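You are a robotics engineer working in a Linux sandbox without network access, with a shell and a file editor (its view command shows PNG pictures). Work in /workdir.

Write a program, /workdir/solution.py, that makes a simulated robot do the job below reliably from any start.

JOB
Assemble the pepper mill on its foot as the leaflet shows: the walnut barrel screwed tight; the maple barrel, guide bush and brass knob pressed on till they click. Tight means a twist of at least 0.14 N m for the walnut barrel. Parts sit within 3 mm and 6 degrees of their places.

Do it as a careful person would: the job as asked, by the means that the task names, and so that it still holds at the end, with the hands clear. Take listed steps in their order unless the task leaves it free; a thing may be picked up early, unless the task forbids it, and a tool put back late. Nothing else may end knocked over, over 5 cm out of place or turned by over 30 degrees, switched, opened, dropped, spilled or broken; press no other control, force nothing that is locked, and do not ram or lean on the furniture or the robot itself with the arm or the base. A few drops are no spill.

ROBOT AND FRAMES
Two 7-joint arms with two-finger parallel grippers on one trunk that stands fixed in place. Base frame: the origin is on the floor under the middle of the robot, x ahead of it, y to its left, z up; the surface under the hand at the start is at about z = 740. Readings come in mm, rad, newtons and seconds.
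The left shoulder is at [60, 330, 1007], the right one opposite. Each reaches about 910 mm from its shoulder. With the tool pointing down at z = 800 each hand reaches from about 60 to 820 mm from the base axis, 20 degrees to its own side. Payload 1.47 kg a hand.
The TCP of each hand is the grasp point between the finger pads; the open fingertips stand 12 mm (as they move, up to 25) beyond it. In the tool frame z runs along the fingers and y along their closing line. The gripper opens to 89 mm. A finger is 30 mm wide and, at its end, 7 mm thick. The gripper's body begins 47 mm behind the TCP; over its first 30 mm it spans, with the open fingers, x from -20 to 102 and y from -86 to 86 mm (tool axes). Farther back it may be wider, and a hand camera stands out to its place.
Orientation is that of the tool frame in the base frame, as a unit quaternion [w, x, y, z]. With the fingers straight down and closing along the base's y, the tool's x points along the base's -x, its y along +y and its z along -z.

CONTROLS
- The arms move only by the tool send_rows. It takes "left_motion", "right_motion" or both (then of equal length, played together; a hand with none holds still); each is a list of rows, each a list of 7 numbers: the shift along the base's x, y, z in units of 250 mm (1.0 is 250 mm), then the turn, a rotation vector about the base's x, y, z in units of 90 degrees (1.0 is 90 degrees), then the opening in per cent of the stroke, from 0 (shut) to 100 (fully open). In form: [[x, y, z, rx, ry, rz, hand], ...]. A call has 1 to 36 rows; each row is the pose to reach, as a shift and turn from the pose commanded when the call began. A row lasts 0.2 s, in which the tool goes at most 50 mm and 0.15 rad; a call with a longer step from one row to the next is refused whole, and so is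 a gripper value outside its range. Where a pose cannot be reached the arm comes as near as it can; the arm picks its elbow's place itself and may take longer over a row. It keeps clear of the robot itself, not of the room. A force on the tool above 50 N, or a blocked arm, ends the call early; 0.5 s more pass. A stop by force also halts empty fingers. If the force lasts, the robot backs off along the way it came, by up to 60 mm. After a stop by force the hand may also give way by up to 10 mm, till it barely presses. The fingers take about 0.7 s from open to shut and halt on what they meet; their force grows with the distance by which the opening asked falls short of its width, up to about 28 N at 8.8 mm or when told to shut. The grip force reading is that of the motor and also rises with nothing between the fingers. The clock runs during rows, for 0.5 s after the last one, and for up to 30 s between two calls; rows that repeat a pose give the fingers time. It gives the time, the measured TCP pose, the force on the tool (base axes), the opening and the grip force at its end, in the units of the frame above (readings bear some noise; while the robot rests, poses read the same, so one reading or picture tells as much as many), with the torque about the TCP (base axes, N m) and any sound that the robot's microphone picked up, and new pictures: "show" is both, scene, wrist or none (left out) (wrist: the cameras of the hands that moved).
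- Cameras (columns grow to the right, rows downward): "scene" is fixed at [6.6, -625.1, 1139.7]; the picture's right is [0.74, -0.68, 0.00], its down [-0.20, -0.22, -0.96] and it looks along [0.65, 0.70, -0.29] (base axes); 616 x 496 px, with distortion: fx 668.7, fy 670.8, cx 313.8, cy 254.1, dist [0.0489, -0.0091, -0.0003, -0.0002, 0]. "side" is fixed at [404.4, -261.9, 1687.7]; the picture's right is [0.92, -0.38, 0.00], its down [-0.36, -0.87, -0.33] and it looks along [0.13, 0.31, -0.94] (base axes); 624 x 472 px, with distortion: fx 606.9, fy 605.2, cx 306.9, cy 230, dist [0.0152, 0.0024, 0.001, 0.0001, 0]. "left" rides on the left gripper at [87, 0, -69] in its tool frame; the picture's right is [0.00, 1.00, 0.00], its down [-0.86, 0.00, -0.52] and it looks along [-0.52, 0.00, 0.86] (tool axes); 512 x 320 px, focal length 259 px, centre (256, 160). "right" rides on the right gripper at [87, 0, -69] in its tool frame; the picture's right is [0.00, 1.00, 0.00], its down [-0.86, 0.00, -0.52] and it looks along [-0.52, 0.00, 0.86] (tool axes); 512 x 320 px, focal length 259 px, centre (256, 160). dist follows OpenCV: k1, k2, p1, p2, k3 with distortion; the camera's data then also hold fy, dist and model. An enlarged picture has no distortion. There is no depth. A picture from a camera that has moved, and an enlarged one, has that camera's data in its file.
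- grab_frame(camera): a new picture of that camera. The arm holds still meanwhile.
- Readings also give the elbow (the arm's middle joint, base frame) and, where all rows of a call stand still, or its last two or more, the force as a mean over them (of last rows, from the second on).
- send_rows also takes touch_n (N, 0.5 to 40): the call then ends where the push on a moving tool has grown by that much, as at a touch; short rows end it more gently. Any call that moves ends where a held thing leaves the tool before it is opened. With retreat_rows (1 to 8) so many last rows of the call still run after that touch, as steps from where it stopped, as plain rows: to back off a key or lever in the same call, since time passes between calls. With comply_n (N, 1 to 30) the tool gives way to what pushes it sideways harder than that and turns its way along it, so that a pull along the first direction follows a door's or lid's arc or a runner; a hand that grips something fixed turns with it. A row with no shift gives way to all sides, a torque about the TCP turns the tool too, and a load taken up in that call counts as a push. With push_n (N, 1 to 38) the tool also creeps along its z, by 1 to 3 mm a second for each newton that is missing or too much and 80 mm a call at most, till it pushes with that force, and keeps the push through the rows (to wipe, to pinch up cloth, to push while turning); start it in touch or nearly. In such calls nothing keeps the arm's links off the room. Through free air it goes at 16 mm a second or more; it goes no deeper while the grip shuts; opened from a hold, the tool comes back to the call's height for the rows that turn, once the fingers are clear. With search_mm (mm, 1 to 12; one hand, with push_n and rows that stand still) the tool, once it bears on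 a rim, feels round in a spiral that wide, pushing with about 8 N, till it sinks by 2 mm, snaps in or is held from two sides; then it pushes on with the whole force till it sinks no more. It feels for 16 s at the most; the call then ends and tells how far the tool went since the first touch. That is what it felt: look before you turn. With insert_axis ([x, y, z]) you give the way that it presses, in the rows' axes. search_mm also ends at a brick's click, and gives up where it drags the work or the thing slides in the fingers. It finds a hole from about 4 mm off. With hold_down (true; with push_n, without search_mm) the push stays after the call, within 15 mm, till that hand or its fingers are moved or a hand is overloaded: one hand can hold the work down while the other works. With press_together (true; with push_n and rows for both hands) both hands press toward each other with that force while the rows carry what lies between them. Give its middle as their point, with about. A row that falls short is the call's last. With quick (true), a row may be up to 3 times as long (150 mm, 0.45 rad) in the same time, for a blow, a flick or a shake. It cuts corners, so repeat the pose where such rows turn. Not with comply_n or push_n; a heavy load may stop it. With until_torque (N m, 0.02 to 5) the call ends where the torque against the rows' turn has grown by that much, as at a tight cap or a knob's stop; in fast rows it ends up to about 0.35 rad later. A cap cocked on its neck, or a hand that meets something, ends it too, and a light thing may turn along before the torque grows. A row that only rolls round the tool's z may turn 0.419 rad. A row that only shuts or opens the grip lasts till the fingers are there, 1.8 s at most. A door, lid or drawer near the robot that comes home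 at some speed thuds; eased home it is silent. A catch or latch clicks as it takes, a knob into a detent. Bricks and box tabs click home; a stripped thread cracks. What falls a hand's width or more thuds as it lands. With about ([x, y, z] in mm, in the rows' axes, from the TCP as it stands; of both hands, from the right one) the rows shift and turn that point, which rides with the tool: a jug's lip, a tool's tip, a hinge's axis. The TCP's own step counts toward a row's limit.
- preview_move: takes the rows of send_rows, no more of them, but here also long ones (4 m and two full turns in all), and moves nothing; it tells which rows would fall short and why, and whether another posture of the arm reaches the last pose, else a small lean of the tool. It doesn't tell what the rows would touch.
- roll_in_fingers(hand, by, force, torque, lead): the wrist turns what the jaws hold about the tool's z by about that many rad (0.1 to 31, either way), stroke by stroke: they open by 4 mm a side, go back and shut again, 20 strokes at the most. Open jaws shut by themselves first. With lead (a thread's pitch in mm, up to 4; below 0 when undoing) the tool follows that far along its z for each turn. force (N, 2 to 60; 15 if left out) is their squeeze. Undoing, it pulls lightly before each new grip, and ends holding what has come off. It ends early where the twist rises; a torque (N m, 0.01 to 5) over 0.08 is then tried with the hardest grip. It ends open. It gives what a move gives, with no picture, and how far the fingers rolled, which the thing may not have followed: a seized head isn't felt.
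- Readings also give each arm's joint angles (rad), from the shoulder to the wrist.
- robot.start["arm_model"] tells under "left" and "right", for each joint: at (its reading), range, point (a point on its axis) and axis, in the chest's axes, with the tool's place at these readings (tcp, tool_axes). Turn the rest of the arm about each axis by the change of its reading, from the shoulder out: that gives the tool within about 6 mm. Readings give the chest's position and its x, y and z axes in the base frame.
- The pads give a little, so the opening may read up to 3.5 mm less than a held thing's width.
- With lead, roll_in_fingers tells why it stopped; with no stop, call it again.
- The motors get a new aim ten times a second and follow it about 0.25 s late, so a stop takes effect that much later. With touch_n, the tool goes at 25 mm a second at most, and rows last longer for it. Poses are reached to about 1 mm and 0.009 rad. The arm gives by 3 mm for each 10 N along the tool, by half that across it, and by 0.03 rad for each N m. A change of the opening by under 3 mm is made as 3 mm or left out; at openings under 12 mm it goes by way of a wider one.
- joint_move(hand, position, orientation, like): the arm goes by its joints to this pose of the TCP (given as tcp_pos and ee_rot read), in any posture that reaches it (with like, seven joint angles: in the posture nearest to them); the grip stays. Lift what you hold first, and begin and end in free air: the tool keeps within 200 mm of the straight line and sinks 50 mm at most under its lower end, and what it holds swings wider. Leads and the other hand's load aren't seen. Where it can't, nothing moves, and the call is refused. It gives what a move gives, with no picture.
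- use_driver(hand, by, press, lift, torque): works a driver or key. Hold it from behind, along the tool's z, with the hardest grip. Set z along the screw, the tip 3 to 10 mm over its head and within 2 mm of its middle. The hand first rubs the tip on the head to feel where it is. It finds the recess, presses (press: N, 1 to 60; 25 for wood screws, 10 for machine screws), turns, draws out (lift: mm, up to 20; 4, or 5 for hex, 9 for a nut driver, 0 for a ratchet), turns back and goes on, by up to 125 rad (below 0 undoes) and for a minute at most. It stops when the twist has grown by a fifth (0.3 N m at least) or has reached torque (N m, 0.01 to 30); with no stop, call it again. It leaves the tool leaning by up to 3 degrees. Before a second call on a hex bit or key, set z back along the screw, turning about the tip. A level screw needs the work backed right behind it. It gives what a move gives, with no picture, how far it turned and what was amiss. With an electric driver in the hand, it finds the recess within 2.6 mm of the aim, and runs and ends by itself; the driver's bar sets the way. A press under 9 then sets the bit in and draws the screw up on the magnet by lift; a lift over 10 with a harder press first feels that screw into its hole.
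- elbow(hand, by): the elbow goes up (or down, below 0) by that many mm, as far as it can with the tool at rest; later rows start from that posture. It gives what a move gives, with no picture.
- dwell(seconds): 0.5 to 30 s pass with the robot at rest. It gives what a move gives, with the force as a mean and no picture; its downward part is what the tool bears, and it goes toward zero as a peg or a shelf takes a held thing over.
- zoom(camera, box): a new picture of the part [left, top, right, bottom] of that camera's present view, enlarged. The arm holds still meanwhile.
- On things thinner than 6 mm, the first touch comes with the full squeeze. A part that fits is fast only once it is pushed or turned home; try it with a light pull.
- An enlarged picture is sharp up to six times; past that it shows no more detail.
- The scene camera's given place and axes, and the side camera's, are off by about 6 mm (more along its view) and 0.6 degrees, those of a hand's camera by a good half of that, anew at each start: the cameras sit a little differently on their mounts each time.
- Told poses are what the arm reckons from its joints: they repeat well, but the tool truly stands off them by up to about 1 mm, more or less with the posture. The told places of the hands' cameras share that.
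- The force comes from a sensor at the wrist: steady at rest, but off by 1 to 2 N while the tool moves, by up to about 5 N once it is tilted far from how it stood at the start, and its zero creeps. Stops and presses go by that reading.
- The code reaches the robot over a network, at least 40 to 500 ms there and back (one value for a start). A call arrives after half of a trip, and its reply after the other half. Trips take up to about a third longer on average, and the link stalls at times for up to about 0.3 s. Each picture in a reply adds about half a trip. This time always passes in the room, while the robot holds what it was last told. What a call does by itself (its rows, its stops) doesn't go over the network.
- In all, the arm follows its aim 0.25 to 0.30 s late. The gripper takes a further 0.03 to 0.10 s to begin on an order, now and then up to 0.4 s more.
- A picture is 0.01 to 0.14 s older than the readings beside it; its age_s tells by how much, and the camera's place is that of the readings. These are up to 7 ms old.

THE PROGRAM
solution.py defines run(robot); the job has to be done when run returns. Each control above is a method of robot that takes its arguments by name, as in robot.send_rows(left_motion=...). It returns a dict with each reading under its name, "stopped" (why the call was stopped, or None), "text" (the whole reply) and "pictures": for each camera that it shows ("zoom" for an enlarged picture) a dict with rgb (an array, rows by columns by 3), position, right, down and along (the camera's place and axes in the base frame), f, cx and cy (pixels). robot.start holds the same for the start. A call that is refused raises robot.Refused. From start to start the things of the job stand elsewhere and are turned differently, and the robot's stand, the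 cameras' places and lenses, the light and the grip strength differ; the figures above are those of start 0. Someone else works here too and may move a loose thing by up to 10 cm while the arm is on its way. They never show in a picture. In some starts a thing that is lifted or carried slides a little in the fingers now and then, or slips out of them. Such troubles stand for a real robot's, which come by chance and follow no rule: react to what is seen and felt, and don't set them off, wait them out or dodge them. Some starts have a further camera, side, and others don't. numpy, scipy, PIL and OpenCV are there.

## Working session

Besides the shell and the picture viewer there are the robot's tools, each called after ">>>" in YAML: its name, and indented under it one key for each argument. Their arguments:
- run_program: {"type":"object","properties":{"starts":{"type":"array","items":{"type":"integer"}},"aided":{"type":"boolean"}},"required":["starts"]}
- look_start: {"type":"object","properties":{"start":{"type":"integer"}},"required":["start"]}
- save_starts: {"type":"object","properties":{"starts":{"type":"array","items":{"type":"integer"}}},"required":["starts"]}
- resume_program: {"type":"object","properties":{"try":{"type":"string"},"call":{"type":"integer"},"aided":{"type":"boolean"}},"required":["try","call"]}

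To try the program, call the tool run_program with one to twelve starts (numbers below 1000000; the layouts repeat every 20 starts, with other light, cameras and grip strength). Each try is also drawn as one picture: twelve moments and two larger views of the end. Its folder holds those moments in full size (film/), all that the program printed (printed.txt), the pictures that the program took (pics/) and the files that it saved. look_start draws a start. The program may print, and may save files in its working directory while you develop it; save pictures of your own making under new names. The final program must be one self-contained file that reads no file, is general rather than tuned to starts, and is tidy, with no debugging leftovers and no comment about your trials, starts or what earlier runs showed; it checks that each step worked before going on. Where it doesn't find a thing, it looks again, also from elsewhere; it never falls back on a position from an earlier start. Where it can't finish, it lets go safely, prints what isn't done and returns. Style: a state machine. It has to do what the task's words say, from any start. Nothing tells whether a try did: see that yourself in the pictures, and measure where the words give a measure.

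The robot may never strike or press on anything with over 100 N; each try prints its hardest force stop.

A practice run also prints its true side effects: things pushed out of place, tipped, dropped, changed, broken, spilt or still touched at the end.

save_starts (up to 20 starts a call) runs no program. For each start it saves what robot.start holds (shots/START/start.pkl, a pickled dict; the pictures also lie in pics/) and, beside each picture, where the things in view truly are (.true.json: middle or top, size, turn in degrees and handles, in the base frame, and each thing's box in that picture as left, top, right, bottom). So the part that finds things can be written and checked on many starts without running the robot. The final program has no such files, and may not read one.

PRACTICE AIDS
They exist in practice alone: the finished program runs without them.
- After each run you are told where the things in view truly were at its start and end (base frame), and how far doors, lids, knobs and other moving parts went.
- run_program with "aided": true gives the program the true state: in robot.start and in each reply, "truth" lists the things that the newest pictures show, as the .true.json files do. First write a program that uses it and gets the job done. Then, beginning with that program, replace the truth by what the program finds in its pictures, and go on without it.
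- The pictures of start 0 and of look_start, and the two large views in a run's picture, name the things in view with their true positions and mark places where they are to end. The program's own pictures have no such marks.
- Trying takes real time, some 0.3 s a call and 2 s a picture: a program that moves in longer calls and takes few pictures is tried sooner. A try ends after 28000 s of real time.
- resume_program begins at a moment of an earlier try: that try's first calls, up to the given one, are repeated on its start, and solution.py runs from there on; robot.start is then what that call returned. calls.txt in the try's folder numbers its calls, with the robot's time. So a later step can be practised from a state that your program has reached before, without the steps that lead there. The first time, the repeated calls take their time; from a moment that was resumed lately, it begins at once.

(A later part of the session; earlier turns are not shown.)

>>> run_program:
  starts: [10,11,12,13,14,15,16,17,18,19]
  aided: true

```text
start 10: the program ran to its end; ended at 598 s after 297 calls; force stops 0; side effects: none; picture: runs/020_start10/film.png
truly, at the start (base frame, mm): mill foot middle [602.0, -49.0, 766.0], turned -89.0 degrees; grinder shaft middle [650.0, 46.0, 830.0], turned -89.0 degrees; coil spring middle [475.0, 39.0, 761.0], turned -89.0 degrees; ring burr middle [474.0, 129.0, 765.0], turned -89.0 degrees; blue spring seat middle [565.0, 50.0, 758.0], turned -89.0 degrees; purple band middle [478.0, -151.0, 758.0], turned -89.0 degrees; domed mill head middle [585.0, -245.0, 771.0], turned -89.0 degrees; steel collar middle [558.0, -155.0, 758.0], turned -89.0 degrees; walnut barrel middle [648.0, -154.0, 788.0], turned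 -89.0 degrees; maple barrel middle [644.0, 136.0, 775.0], turned -89.0 degrees; guide bush middle [480.0, -241.0, 762.0], turned -89.0 degrees; brass knob middle [554.0, 135.0, 763.0], turned -89.0 degrees; assembly board middle [562.0, -50.0, 747.0], turned -89.0 degrees; yellow cloth middle [595.0, 410.0, 762.0], its own corners [[538.0, 470.0, 741.0], [489.0, 369.0, 744.0], [673.0, 409.0, 741.0], [638.0, 522.0, 741.0]], 24% lying open
truly, at the end (base frame, mm): mill foot middle [601.0, -50.0, 766.0], turned -90.0 degrees; grinder shaft middle [602.0, -50.0, 838.0], turned -99.0 degrees; coil spring middle [602.0, -50.0, 783.0], turned -107.0 degrees; ring burr middle [602.0, -50.0, 773.0], turned -91.0 degrees; blue spring seat middle [602.0, -50.0, 794.0], turned -96.0 degrees; purple band middle [601.0, -49.0, 837.0], turned -78.0 degrees; domed mill head middle [585.0, -245.0, 771.0], turned -89.0 degrees; steel collar middle [559.0, -155.0, 758.0], turned -89.0 degrees; walnut barrel middle [601.0, -50.0, 804.0], turned -88.0 degrees; maple barrel middle [644.0, 136.0, 775.0], turned -89.0 degrees; guide bush middle [480.0, -241.0, 762.0], turned -89.0 degrees; brass knob middle [554.0, 135.0, 763.0], turned -89.0 degrees; yellow cloth middle [595.0, 410.0, 762.0], its own corners [[538.0, 470.0, 741.0], [489.0, 369.0, 744.0], [673.0, 409.0, 741.0], [638.0, 522.0, 741.0]], 24% lying open; assembly board middle [562.0, -50.0, 747.0], turned -89.0 degrees
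Setback: the purple band is not where it should be
Stuck: the purple band cannot be found
Not done: purple band, maple barrel, guide bush, domed head, steel collar, brass knob
calls 297 robot time 597.8

start 11: the program ran to its end; ended at 201 s after 83 calls; force stops 0; side effects: mill spring on the floor; picture: runs/020_start11/film.png
truly, at the start (base frame, mm): mill foot middle [601.0, -44.0, 766.0], turned -89.0 degrees; grinder shaft middle [650.0, 52.0, 830.0], turned -89.0 degrees; coil spring middle [475.0, 44.0, 761.0], turned -89.0 degrees; ring burr middle [473.0, 134.0, 765.0], turned -89.0 degrees; blue spring seat middle [565.0, 56.0, 758.0], turned -89.0 degrees; purple band middle [478.0, -146.0, 758.0], turned -89.0 degrees; domed mill head middle [584.0, -239.0, 771.0], turned -89.0 degrees; steel collar middle [558.0, -150.0, 758.0], turned -89.0 degrees; walnut barrel middle [648.0, -148.0, 788.0], turned -89.0 degrees; maple barrel middle [643.0, 142.0, 775.0], turned -89.0 degrees; guide bush middle [479.0, -236.0, 762.0], turned -89.0 degrees; brass knob middle [553.0, 140.0, 763.0], turned -89.0 degrees; assembly board middle [561.0, -45.0, 747.0], turned -89.0 degrees; yellow cloth middle [595.0, 410.0, 762.0], its own corners [[538.0, 470.0, 741.0], [489.0, 369.0, 744.0], [673.0, 409.0, 741.0], [638.0, 522.0, 741.0]], 24% lying open
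truly, at the end (base frame, mm): 
Setback: the coil spring slipped out of the fingers
Stuck: the coil spring cannot be found
Not done: coil spring, ring burr, blue spring seat, walnut barrel, purple band, maple barrel, guide bush, domed head, steel collar, brass knob
calls 83 robot time 200.6

start 12: the program ran to its end; ended at 250 s after 92 calls; force stops 0; side effects: none; picture: runs/020_start12/film.png
truly, at the start (base frame, mm): mill foot middle [617.0, 54.0, 766.0], turned -89.0 degrees; grinder shaft middle [664.0, 150.0, 830.0], turned -89.0 degrees; coil spring middle [490.0, 141.0, 761.0], turned -89.0 degrees; ring burr middle [487.0, 231.0, 765.0], turned -89.0 degrees; blue spring seat middle [579.0, 153.0, 758.0], turned -89.0 degrees; purple band middle [494.0, -49.0, 758.0], turned -89.0 degrees; domed mill head middle [601.0, -141.0, 771.0], turned -89.0 degrees; steel collar middle [574.0, -52.0, 758.0], turned -89.0 degrees; walnut barrel middle [664.0, -50.0, 788.0], turned -89.0 degrees; maple barrel middle [657.0, 240.0, 775.0], turned -89.0 degrees; guide bush middle [496.0, -139.0, 762.0], turned -89.0 degrees; brass knob middle [567.0, 238.0, 763.0], turned -89.0 degrees; assembly board middle [577.0, 53.0, 747.0], turned -89.0 degrees
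truly, at the end (base frame, mm): mill foot middle [617.0, 54.0, 766.0], turned -89.0 degrees; grinder shaft middle [503.0, -7.0, 765.0], turned 170.0 degrees; coil spring middle [490.0, 141.0, 761.0], turned -89.0 degrees; ring burr middle [487.0, 231.0, 765.0], turned -89.0 degrees; blue spring seat middle [579.0, 153.0, 758.0], turned -89.0 degrees; purple band middle [494.0, -51.0, 758.0], turned -88.0 degrees; domed mill head middle [601.0, -141.0, 771.0], turned -89.0 degrees; steel collar middle [574.0, -52.0, 758.0], turned -89.0 degrees; walnut barrel middle [664.0, -50.0, 788.0], turned -89.0 degrees; maple barrel middle [657.0, 240.0, 775.0], turned -89.0 degrees; guide bush middle [496.0, -139.0, 762.0], turned -89.0 degrees; brass knob middle [567.0, 238.0, 763.0], turned -89.0 degrees; yellow cloth middle [595.0, 510.0, 762.0], its own corners [[538.0, 570.0, 741.0], [489.0, 469.0, 744.0], [674.0, 509.0, 741.0], [638.0, 622.0, 741.0]], 24% lying open; assembly board middle [577.0, 53.0, 747.0], turned -89.0 degrees
Setback: the grinder shaft slipped out of the fingers
Setback: the grinder shaft is not where it should be
Setback: the grinder shaft is not where it should be
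Setback: the grinder shaft is not where it should be
Setback: the grinder shaft is not where it should be
Setback: the grinder shaft is not where it should be
Setback: the grinder shaft is not where it should be
Not done: grinder shaft, coil spring, ring burr, blue spring seat, walnut barrel, purple band, maple barrel, guide bush, domed head, steel collar, brass knob
calls 92 robot time 249.4

start 13: the program ran to its end; ended at 223 s after 96 calls; force stops 0; side effects: mill spring on the floor; picture: runs/020_start13/film.png
truly, at the start (base frame, mm): mill foot middle [600.0, 107.0, 766.0], turned -87.0 degrees; grinder shaft middle [646.0, 204.0, 830.0], turned -87.0 degrees; coil spring middle [471.0, 191.0, 761.0], turned -87.0 degrees; ring burr middle [467.0, 280.0, 765.0], turned -87.0 degrees; blue spring seat middle [561.0, 205.0, 758.0], turned -87.0 degrees; purple band middle [481.0, 1.0, 758.0], turned -87.0 degrees; domed mill head middle [590.0, -89.0, 771.0], turned -87.0 degrees; steel collar middle [561.0, 0.0, 758.0], turned -87.0 degrees; walnut barrel middle [651.0, 4.0, 788.0], turned -87.0 degrees; maple barrel middle [636.0, 294.0, 775.0], turned -87.0 degrees; guide bush middle [485.0, -89.0, 762.0], turned -87.0 degrees; brass knob middle [546.0, 289.0, 763.0], turned -87.0 degrees; assembly board middle [561.0, 105.0, 747.0], turned -87.0 degrees
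truly, at the end (base frame, mm): mill foot middle [602.0, 107.0, 766.0], turned -87.0 degrees; grinder shaft middle [602.0, 107.0, 838.0], turned -100.0 degrees; coil spring middle [511.0, 166.0, 6.0], turned -47.0 degrees; ring burr middle [467.0, 280.0, 765.0], turned -87.0 degrees; blue spring seat middle [561.0, 205.0, 758.0], turned -87.0 degrees; purple band middle [481.0, 1.0, 758.0], turned -87.0 degrees; domed mill head middle [590.0, -89.0, 771.0], turned -87.0 degrees; steel collar middle [561.0, 0.0, 758.0], turned -87.0 degrees; walnut barrel middle [651.0, 4.0, 788.0], turned -87.0 degrees; maple barrel middle [636.0, 294.0, 775.0], turned -87.0 degrees; guide bush middle [485.0, -89.0, 762.0], turned -87.0 degrees; brass knob middle [546.0, 289.0, 763.0], turned -87.0 degrees; yellow cloth middle [595.0, 560.0, 762.0], its own corners [[538.0, 620.0, 741.0], [489.0, 519.0, 744.0], [673.0, 560.0, 741.0], [637.0, 672.0, 741.0]], 24% lying open; assembly board middle [561.0, 105.0, 747.0], turned -87.0 degrees
Setback: the coil spring slipped out of the fingers
Setback: the coil spring is not where it should be
Stuck: the coil spring cannot be found
Not done: coil spring, ring burr, blue spring seat, walnut barrel, purple band, maple barrel, guide bush, domed head, steel collar, brass knob
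calls 96 robot time 223.3

start 14: the program ran to its end; ended at 1000 s after 446 calls; force stops 0; side effects: none; picture: runs/020_start14/film.png
truly, at the start (base frame, mm): mill foot middle [510.0, 5.0, 766.0], turned -90.0 degrees; grinder shaft middle [560.0, 100.0, 830.0], turned -90.0 degrees; coil spring middle [385.0, 95.0, 761.0], turned -90.0 degrees; ring burr middle [385.0, 185.0, 765.0], turned -90.0 degrees; blue spring seat middle [475.0, 105.0, 758.0], turned -90.0 degrees; purple band middle [385.0, -95.0, 758.0], turned -90.0 degrees; domed mill head middle [490.0, -190.0, 771.0], turned -90.0 degrees; steel collar middle [465.0, -100.0, 758.0], turned -90.0 degrees; walnut barrel middle [555.0, -100.0, 788.0], turned -90.0 degrees; maple barrel middle [555.0, 190.0, 775.0], turned -90.0 degrees; guide bush middle [385.0, -185.0, 762.0], turned -90.0 degrees; brass knob middle [465.0, 190.0, 763.0], turned -90.0 degrees; assembly board middle [470.0, 5.0, 747.0], turned -90.0 degrees; leaflet middle [766.0, 53.0, 873.0], turned -88.0 degrees
truly, at the end (base frame, mm): mill foot middle [510.0, 4.0, 766.0], turned -90.0 degrees; grinder shaft middle [509.0, 4.0, 838.0], turned -101.0 degrees; coil spring middle [510.0, 3.0, 783.0], turned -91.0 degrees; ring burr middle [510.0, 4.0, 773.0], turned -101.0 degrees; blue spring seat middle [509.0, 3.0, 794.0], turned -98.0 degrees; purple band middle [509.0, 4.0, 825.0], turned -90.0 degrees; domed mill head middle [510.0, 4.0, 888.0], turned -71.0 degrees; steel collar middle [509.0, 4.0, 909.0], turned -82.0 degrees; walnut barrel middle [510.0, 4.0, 804.0], turned -84.0 degrees; maple barrel middle [510.0, 4.0, 850.0], turned -110.0 degrees; guide bush middle [510.0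, 4.0, 872.0], turned -78.0 degrees; brass knob middle [509.0, 4.0, 923.0], turned -107.0 degrees; yellow cloth middle [495.0, 460.0, 762.0], its own corners [[438.0, 520.0, 741.0], [389.0, 419.0, 744.0], [574.0, 459.0, 741.0], [538.0, 572.0, 741.0]], 24% lying open; assembly board middle [470.0, 5.0, 747.0], turned -90.0 degrees
calls 446 robot time 999.5

start 15: the program ran to its end; ended at 844 s after 461 calls; force stops 0; side effects: none; picture: runs/020_start15/film.png
truly, at the start (base frame, mm): mill foot middle [532.0, -46.0, 766.0], turned -88.0 degrees; grinder shaft middle [580.0, 50.0, 830.0], turned -88.0 degrees; coil spring middle [405.0, 40.0, 761.0], turned -88.0 degrees; ring burr middle [402.0, 130.0, 765.0], turned -88.0 degrees; blue spring seat middle [495.0, 53.0, 758.0], turned -88.0 degrees; purple band middle [410.0, -150.0, 758.0], turned -88.0 degrees; domed mill head middle [518.0, -242.0, 771.0], turned -88.0 degrees; steel collar middle [490.0, -152.0, 758.0], turned -88.0 degrees; walnut barrel middle [580.0, -150.0, 788.0], turned -88.0 degrees; maple barrel middle [572.0, 140.0, 775.0], turned -88.0 degrees; guide bush middle [413.0, -240.0, 762.0], turned -88.0 degrees; brass knob middle [482.0, 137.0, 763.0], turned -88.0 degrees; assembly board middle [492.0, -47.0, 747.0], turned -88.0 degrees; yellow cloth middle [495.0, 410.0, 762.0], its own corners [[438.0, 470.0, 741.0], [389.0, 369.0, 744.0], [573.0, 409.0, 741.0], [538.0, 522.0, 741.0]], 24% lying open; leaflet middle [778.0, -78.0, 873.0], turned -88.0 degrees
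truly, at the end (base frame, mm): mill foot middle [533.0, -45.0, 766.0], turned -89.0 degrees; grinder shaft middle [533.0, -45.0, 838.0], turned -98.0 degrees; coil spring middle [533.0, -46.0, 783.0], turned -65.0 degrees; ring burr middle [533.0, -45.0, 773.0], turned -96.0 degrees; blue spring seat middle [533.0, -45.0, 794.0], turned -91.0 degrees; purple band middle [533.0, -45.0, 825.0], turned -84.0 degrees; domed mill head middle [533.0, -45.0, 888.0], turned -68.0 degrees; steel collar middle [533.0, -45.0, 909.0], turned -81.0 degrees; walnut barrel middle [533.0, -45.0, 804.0], turned -87.0 degrees; maple barrel middle [533.0, -45.0, 850.0], turned -107.0 degrees; guide bush middle [533.0, -45.0, 872.0], turned -71.0 degrees; brass knob middle [533.0, -45.0, 923.0], turned -102.0 degrees; yellow cloth middle [495.0, 410.0, 762.0], its own corners [[438.0, 470.0, 741.0], [389.0, 369.0, 744.0], [573.0, 409.0, 741.0], [538.0, 522.0, 741.0]], 24% lying open; assembly board middle [492.0, -47.0, 747.0], turned -88.0 degrees
Setback: the coil spring is not where it should be
calls 461 robot time 844.2

start 16: the program ran to its end; ended at 308 s after 171 calls; force stops 0; side effects: pressed on wally- with the arm or base; picture: runs/020_start16/film.png
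truly, at the start (base frame, mm): mill foot middle [670.0, -42.0, 766.0], turned -88.0 degrees; grinder shaft middle [717.0, 55.0, 830.0], turned -88.0 degrees; coil spring middle [542.0, 44.0, 761.0], turned -88.0 degrees; ring burr middle [540.0, 134.0, 765.0], turned -88.0 degrees; blue spring seat middle [632.0, 57.0, 758.0], turned -88.0 degrees; purple band middle [548.0, -146.0, 758.0], turned -88.0 degrees; domed mill head middle [656.0, -237.0, 771.0], turned -88.0 degrees; steel collar middle [628.0, -148.0, 758.0], turned -88.0 degrees; walnut barrel middle [718.0, -145.0, 788.0], turned -88.0 degrees; maple barrel middle [709.0, 144.0, 775.0], turned -88.0 degrees; guide bush middle [551.0, -236.0, 762.0], turned -88.0 degrees; brass knob middle [619.0, 142.0, 763.0], turned -88.0 degrees; assembly board middle [630.0, -43.0, 747.0], turned -88.0 degrees; yellow cloth middle [645.0, 410.0, 762.0], its own corners [[588.0, 470.0, 741.0], [539.0, 369.0, 744.0], [723.0, 409.0, 741.0], [688.0, 522.0, 741.0]], 24% lying open
truly, at the end (base frame, mm): mill foot middle [672.0, -41.0, 766.0], turned -88.0 degrees; grinder shaft middle [672.0, -41.0, 838.0], turned -97.0 degrees; coil spring middle [672.0, -41.0, 783.0], turned -91.0 degrees; ring burr middle [672.0, -41.0, 773.0], turned -92.0 degrees; blue spring seat middle [671.0, -41.0, 794.0], turned -94.0 degrees; purple band middle [548.0, -146.0, 758.0], turned -88.0 degrees; domed mill head middle [656.0, -237.0, 771.0], turned -88.0 degrees; steel collar middle [628.0, -148.0, 758.0], turned -88.0 degrees; walnut barrel middle [728.0, -116.0, 788.0], turned -87.0 degrees; maple barrel middle [709.0, 144.0, 775.0], turned -88.0 degrees; guide bush middle [551.0, -236.0, 762.0], turned -88.0 degrees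; brass knob middle [619.0, 142.0, 763.0], turned -88.0 degrees; yellow cloth middle [645.0, 410.0, 762.0], its own corners [[588.0, 470.0, 741.0], [539.0, 369.0, 744.0], [723.0, 409.0, 741.0], [688.0, 522.0, 741.0]], 24% lying open
Setback: the walnut barrel is not where it should be
Setback: the left hand cannot reach its place
Setback: the left hand cannot reach its place
Setback: the left hand cannot reach its place
Setback: the left hand cannot reach its place
Setback: the left hand cannot reach its place
Setback: the left hand cannot reach its place
The hands are not clear: something is in the way of the left hand
Not done: walnut barrel, purple band, maple barrel, guide bush, domed head, steel collar, brass knob
calls 171 robot time 307.9

start 17: the program ran to its end; ended at 821 s after 462 calls; force stops 0; side effects: none; picture: runs/020_start17/film.png
truly, at the start (base frame, mm): mill foot middle [610.0, -45.0, 766.0], turned -90.0 degrees; grinder shaft middle [660.0, 50.0, 830.0], turned -90.0 degrees; coil spring middle [485.0, 45.0, 761.0], turned -90.0 degrees; ring burr middle [485.0, 135.0, 765.0], turned -90.0 degrees; blue spring seat middle [575.0, 55.0, 758.0], turned -90.0 degrees; purple band middle [485.0, -145.0, 758.0], turned -90.0 degrees; domed mill head middle [590.0, -240.0, 771.0], turned -90.0 degrees; steel collar middle [565.0, -150.0, 758.0], turned -90.0 degrees; walnut barrel middle [655.0, -150.0, 788.0], turned -90.0 degrees; maple barrel middle [655.0, 140.0, 775.0], turned -90.0 degrees; guide bush middle [485.0, -235.0, 762.0], turned -90.0 degrees; brass knob middle [565.0, 140.0, 763.0], turned -90.0 degrees; yellow cloth middle [595.0, 410.0, 762.0], its own corners [[538.0, 470.0, 741.0], [489.0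, 369.0, 744.0], [673.0, 409.0, 741.0], [638.0, 522.0, 741.0]], 24% lying open; assembly board middle [570.0, -45.0, 747.0], turned -90.0 degrees
truly, at the end (base frame, mm): mill foot middle [609.0, -45.0, 766.0], turned -91.0 degrees; grinder shaft middle [609.0, -46.0, 838.0], turned -99.0 degrees; coil spring middle [609.0, -46.0, 783.0], turned -95.0 degrees; ring burr middle [610.0, -46.0, 773.0], turned -101.0 degrees; blue spring seat middle [609.0, -46.0, 794.0], turned -98.0 degrees; purple band middle [610.0, -45.0, 825.0], turned -86.0 degrees; domed mill head middle [610.0, -45.0, 888.0], turned -72.0 degrees; steel collar middle [609.0, -46.0, 909.0], turned -83.0 degrees; walnut barrel middle [609.0, -45.0, 804.0], turned -65.0 degrees; maple barrel middle [609.0, -45.0, 850.0], turned -107.0 degrees; guide bush middle [609.0, -45.0, 872.0], turned -75.0 degrees; brass knob middle [609.0, -46.0, 923.0], turned -99.0 degrees; yellow cloth middle [595.0, 410.0, 762.0], its own corners [[538.0, 470.0, 741.0], [489.0, 369.0, 744.0], [673.0, 409.0, 741.0], [638.0, 522.0, 741.0]], 24% lying open; assembly board middle [570.0, -45.0, 747.0], turned -90.0 degrees
Setback: the walnut barrel is not where it should be
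calls 462 robot time 821.2

start 18: the program ran to its end; ended at 937 s after 477 calls; force stops 0; side effects: none; picture: runs/020_start18/film.png
truly, at the start (base frame, mm): mill foot middle [510.0, 55.0, 766.0], turned -90.0 degrees; grinder shaft middle [560.0, 150.0, 830.0], turned -90.0 degrees; coil spring middle [385.0, 145.0, 761.0], turned -90.0 degrees; ring burr middle [385.0, 235.0, 765.0], turned -90.0 degrees; blue spring seat middle [475.0, 155.0, 758.0], turned -90.0 degrees; purple band middle [385.0, -45.0, 758.0], turned -90.0 degrees; domed mill head middle [490.0, -140.0, 771.0], turned -90.0 degrees; steel collar middle [465.0, -50.0, 758.0], turned -90.0 degrees; walnut barrel middle [555.0, -50.0, 788.0], turned -90.0 degrees; maple barrel middle [555.0, 240.0, 775.0], turned -90.0 degrees; guide bush middle [385.0, -135.0, 762.0], turned -90.0 degrees; brass knob middle [465.0, 240.0, 763.0], turned -90.0 degrees; assembly board middle [470.0, 55.0, 747.0], turned -90.0 degrees; leaflet middle [736.0, 99.0, 873.0], turned -88.0 degrees; yellow cloth middle [495.0, 510.0, 762.0], its own corners [[438.0, 570.0, 741.0], [389.0, 469.0, 744.0], [573.0, 510.0, 741.0], [537.0, 622.0, 741.0]], 24% lying open
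truly, at the end (base frame, mm): mill foot middle [511.0, 55.0, 766.0], turned -90.0 degrees; grinder shaft middle [511.0, 54.0, 838.0], turned -102.0 degrees; coil spring middle [511.0, 54.0, 783.0], turned -97.0 degrees; ring burr middle [511.0, 54.0, 773.0], turned -101.0 degrees; blue spring seat middle [511.0, 54.0, 794.0], turned -89.0 degrees; purple band middle [511.0, 54.0, 825.0], turned -91.0 degrees; domed mill head middle [511.0, 54.0, 888.0], turned -79.0 degrees; steel collar middle [511.0, 55.0, 909.0], turned -84.0 degrees; walnut barrel middle [511.0, 55.0, 804.0], turned -78.0 degrees; maple barrel middle [511.0, 55.0, 850.0], turned -118.0 degrees; guide bush middle [511.0, 55.0, 872.0], turned -80.0 degrees; brass knob middle [511.0, 54.0, 923.0], turned -108.0 degrees; yellow cloth middle [495.0, 510.0, 762.0], its own corners [[438.0, 570.0, 741.0], [389.0, 469.0, 744.0], [573.0, 510.0, 741.0], [537.0, 622.0, 741.0]], 24% lying open; assembly board middle [470.0, 55.0, 747.0], turned -90.0 degrees
Setback: the domed head is not where it should be
Setback: the domed head slipped out of the fingers
calls 477 robot time 936.6

start 19: the program ran to its end; ended at 661 s after 343 calls; force stops 0; side effects: none; picture: runs/020_start19/film.png
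truly, at the start (base frame, mm): mill foot middle [680.0, 6.0, 766.0], turned -88.0 degrees; grinder shaft middle [727.0, 103.0, 830.0], turned -88.0 degrees; coil spring middle [553.0, 93.0, 761.0], turned -88.0 degrees; ring burr middle [550.0, 183.0, 765.0], turned -88.0 degrees; blue spring seat middle [642.0, 105.0, 758.0], turned -88.0 degrees; purple band middle [558.0, -97.0, 758.0], turned -88.0 degrees; domed mill head middle [666.0, -189.0, 771.0], turned -88.0 degrees; steel collar middle [638.0, -100.0, 758.0], turned -88.0 degrees; walnut barrel middle [728.0, -97.0, 788.0], turned -88.0 degrees; maple barrel middle [720.0, 193.0, 775.0], turned -88.0 degrees; guide bush middle [561.0, -187.0, 762.0], turned -88.0 degrees; brass knob middle [630.0, 190.0, 763.0], turned -88.0 degrees; assembly board middle [640.0, 5.0, 747.0], turned -88.0 degrees
truly, at the end (base frame, mm): mill foot middle [682.0, 7.0, 766.0], turned -88.0 degrees; grinder shaft middle [682.0, 7.0, 838.0], turned -98.0 degrees; coil spring middle [683.0, 7.0, 783.0], turned -94.0 degrees; ring burr middle [682.0, 7.0, 773.0], turned -98.0 degrees; blue spring seat middle [682.0, 8.0, 794.0], turned -86.0 degrees; purple band middle [682.0, 8.0, 825.0], turned -85.0 degrees; domed mill head middle [666.0, -189.0, 771.0], turned -88.0 degrees; steel collar middle [638.0, -100.0, 758.0], turned -88.0 degrees; walnut barrel middle [682.0, 7.0, 804.0], turned -83.0 degrees; maple barrel middle [719.0, 193.0, 775.0], turned -88.0 degrees; guide bush middle [561.0, -187.0, 762.0], turned -88.0 degrees; brass knob middle [630.0, 190.0, 763.0], turned -88.0 degrees; yellow cloth middle [645.0, 460.0, 762.0], its own corners [[588.0, 520.0, 741.0], [539.0, 419.0, 744.0], [724.0, 459.0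, 741.0], [688.0, 572.0, 741.0]], 24% lying open
Setback: the left hand cannot reach its place
Setback: the left hand cannot reach its place
Setback: the left hand cannot reach its place
Setback: the left hand cannot reach its place
Setback: the left hand cannot reach its place
Setback: the left hand cannot reach its place
Setback: the left hand cannot reach its place
Not done: maple barrel, guide bush, domed head, steel collar, brass knob
calls 343 robot time 661.4
```

```bash
cd /workdir && ls && python3 summ.py 020 | head -150
```

```text
ba.py
bench.py
build.sh
cmp.py
dev.py
dv.py
e1.py
e10.py
e2.py
e3.py
e3lib.py
e4.py
e5.py
e6.py
e7.py
e8.py
e9.py
ed.py
fing.py
inhand.py
kin0.py
lib0.py
mont.py
pics
prof0.py
prof1.py
refit.py
replay.py
runs
shots
solution.py
src
src_dev
start0
summ.py
t1.py
t2.py
t3.py
t4.py
t5.py
tmp
020_start10 burr:l0N/4.5 walnut:gap4.8/0.1d band:l3N/3.7 <Setback: the purple band is not where it should be> <Stuck: the purple band cannot be found> <Not done: purple band, maple barrel, guide bush, domed he> | twist -0.040 0.140 0.135 0.143 | low #278band:0.44
020_start11 [#67 send_rows ['heard: thud', 'stopped in row 8 (left hand): the held ] <Setback: the coil spring slipped out of the fingers> [#68 send_rows ['heard: thud, thud']] <Stuck: the coil spring cannot be found> <Not done: coil spring, ring burr, blue spring seat, walnu> | twist | low
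020_start12 [#42 send_rows ['heard: thud', 'stopped in row 10 (left hand): the held] <Setback: the grinder shaft slipped out of the fingers> <Setback: the grinder shaft is not where it should be> <Setback: the grinder shaft is not where it should be> <Setback: the grinder shaft is not where it should be> <Setback: the grinder shaft is not where it should be> <Setback: the grinder shaft is not where it should be> <Setback: the grinder shaft is not where it should be> <Not done: grinder shaft, coil spring, ring burr, blue spr> | twist | low #50shaft:0.31 #59shaft:0.31 #67shaft:0.30 #75shaft:0.28 #83shaft:0.31 #91shaft:0.27
020_start13 shaft:l0N/4.5 [#71 send_rows ['heard: thud', 'stopped in row 6 (left hand): the held ] <Setback: the coil spring slipped out of the fingers> [#72 send_rows ['heard: thud']] <Setback: the coil spring is not where it should be> <Stuck: the coil spring cannot be found> <Not done: coil spring, ring burr, blue spring seat, walnu> | twist | low #79coil:0.21
020_start14 coil:gap0.3/2.4d burr:l0N/4.4 walnut:gap4.7/0.1d maple:l10N/3.1 maple:gap4.8/0.6d maple:p19N/4.4* maple:gap0.9/0.2d bush:gap1.4/0.4d bush:p33N/2.0* head:gap-0.3/3.7d knob:gap1.3/2.4d knob:p20N/1.3* | twist 0.099 0.282 | low
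020_start15 <Setback: the coil spring is not where it should be> [#91 send_rows ['heard: thud']] coil:gap0.8/2.1d burr:l0N/4.8 walnut:gap5.3/0.4d maple:l11N/3.3 maple:gap4.5/0.1d maple:p18N/4.3* bush:gap1.6/0.4d bush:p33N/1.7* knob:gap1.4/1.2d knob:p25N/1.4* | twist 0.045 0.265 | low #61coil:0.17
020_start16 coil:gap-0.1/1.8d <Setback: the walnut barrel is not where it should be> [#147 send_rows ['left hand out of reach, approached as far as the arm ] [#148 send_rows ['left hand out of reach, approached as far as the arm ] [#149 send_rows ['left hand out of reach, approached as far as the arm ] [#150 send_rows ['left hand out of reach, approached as far as the arm ] <Setback: the left hand cannot reach its place> [!! Setback: the left hand cannot reach its place] [#151 send_rows ['left hand out of reach, approached as far as the arm ] [#152 send_rows ['left hand out of reach, approached as far as the arm ] [#153 send_rows ['left hand out of reach, approached as far as the arm ] [#154 send_rows ['left hand out of reach, approached as far as the arm ] <Setback: the left hand cannot reach its place> [!! Setback: the left hand cannot reach its place] [#155 send_rows ['left hand out of reach, approached as far as the arm ] [#156 send_rows ['left hand out of reach, approached as far as the arm ] [#157 send_rows ['left hand out of reach, approached as far as the arm ] [#158 send_rows ['left hand out of reach, approached as far as the arm ] <Setback: the left hand cannot reach its place> [!! Setback: the left hand cannot reach its place] [#159 send_rows ['left hand out of reach, approached as far as the arm ] [#160 send_rows ['left hand out of reach, approached as far as the arm ] [#161 send_rows ['left hand out of reach, approached as far as the arm ] [#162 send_rows ['left hand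 out of reach, approached as far as the arm ] <Setback: the left hand cannot reach its place> [!! Setback: the left hand cannot reach its place] [#163 send_rows ['left hand out of reach, approached as far as the arm ] [#164 send_rows ['left hand out of reach, approached as far as the arm ] [#165 send_rows ['left hand out of reach, approached as far as the arm ] [#166 send_rows ['left hand out of reach, approached as far as the arm ] <Setback: the left hand cannot reach its place> [!! Setback: the left hand cannot reach its place] [#167 send_rows ['left hand out of reach, approached as far as the arm ] [#168 send_rows ['left hand out of reach, approached as far as the arm ] [#169 send_rows ['left hand out of reach, approached as far as the arm ] [#170 send_rows ['left hand out of reach, approached as far as the arm ] <Setback: the left hand cannot reach its place> [!! Setback: the left hand cannot reach its place] [#171 send_rows ['the left forearm leant on something, up to 103 N', 'h] <The hands are not clear: something is in the way of the l> <Not done: walnut barrel, purple band, maple barrel, guide> | twist | low #138walnut:0.20
020_start17 <Setback: the walnut barrel is not where it should be> walnut:gap5.2/0.2d maple:l13N/2.5 maple:gap5.2/0.5d maple:p23N/5.1* bush:gap1.3/0.3d bush:p29N/1.7* knob:gap1.4/0.9d knob:p22N/1.7* knob:gap0.2/2.5d | twist -0.008 0.161 0.181 | low #134walnut:0.21
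020_start18 walnut:gap5.2/0.4d maple:l9N/2.9 maple:gap5.4/1.7d maple:p22N/5.4* bush:gap1.6/0.3d bush:p33N/1.8* <Setback: the domed head is not where it should be> <Setback: the domed head slipped out of the fingers> head:gap0.2/5.2d knob:gap1.5/1.0d knob:p38N/1.7* | twist 0.024 0.165 0.160 0.171 0.160 0.220 | low #359head:0.19
020_start19 coil:l0N/4.7 walnut:gap4.9/0.1d [#295 send_rows ['left hand out of reach, approached as far as the arm ] [#296 send_rows ['left hand out of reach, approached as far as the arm ] [#297 send_rows ['left hand out of reach, approached as far as the arm ] [#298 send_rows ['left hand out of reach, approached as far as the arm ] <Setback: the left hand cannot reach its place> [!! Setback: the left hand cannot reach its place] [#301 send_rows ['left hand out of reach, approached as far as the arm ] [#302 send_rows ['left hand out of reach, approached as far as the arm ] [#303 send_rows ['left hand out of reach, approached as far as the arm ] [#304 send_rows ['left hand out of reach, approached as far as the arm ] <Setback: the left hand cannot reach its place> [!! Setback: the left hand cannot reach its place] [#307 send_rows ['left hand out of reach, approached as far as the arm ] [#308 send_rows ['left hand out of reach, approached as far as the arm ] [#309 send_rows ['left hand out of reach, approached as far as the arm ] [#310 send_rows ['left hand out of reach, approached as far as the arm ] <Setback: the left hand cannot reach its place> [!! Setback: the left hand cannot reach its place] [#313 send_rows ['left hand out of reach, approached as far as the arm ] [#314 send_rows ['left hand out of reach, approached as far as the arm ] [#315 send_rows ['left hand out of reach, approached as far as the arm ] [#316 send_rows ['left hand out of reach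, approached as far as the arm ] <Setback: the left hand cannot reach its place> [!! Setback: the left hand cannot reach its place] [#319 send_rows ['left hand out of reach, approached as far as the arm ] [#320 send_rows ['left hand out of reach, approached as far as the arm ] [#321 send_rows ['left hand out of reach, approached as far as the arm ] [#322 send_rows ['left hand out of reach, approached as far as the arm ] <Setback: the left hand cannot reach its place> [!! Setback: the left hand cannot reach its place] [#325 send_rows ['left hand out of reach, approached as far as the arm ] [#326 send_rows ['left hand out of reach, approached as far as the arm ] [#327 send_rows ['left hand out of reach, approached as far as the arm ] [#328 send_rows ['left hand out of reach, approached as far as the arm ] <Setback: the left hand cannot reach its place> [!! Setback: the left hand cannot reach its place] [#331 send_rows ['left hand out of reach, approached as far as the arm ] [#332 send_rows ['left hand out of reach, approached as far as the arm ] [#333 send_rows ['left hand out of reach, approached as far as the arm ] [#334 send_rows ['left hand out of reach, approached as far as the arm ] <Setback: the left hand cannot reach its place> [!! Setback: the left hand cannot reach its place] <Not done: maple barrel, guide bush, domed head, steel col> | twist -0.025 0.124 0.159 | low
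```

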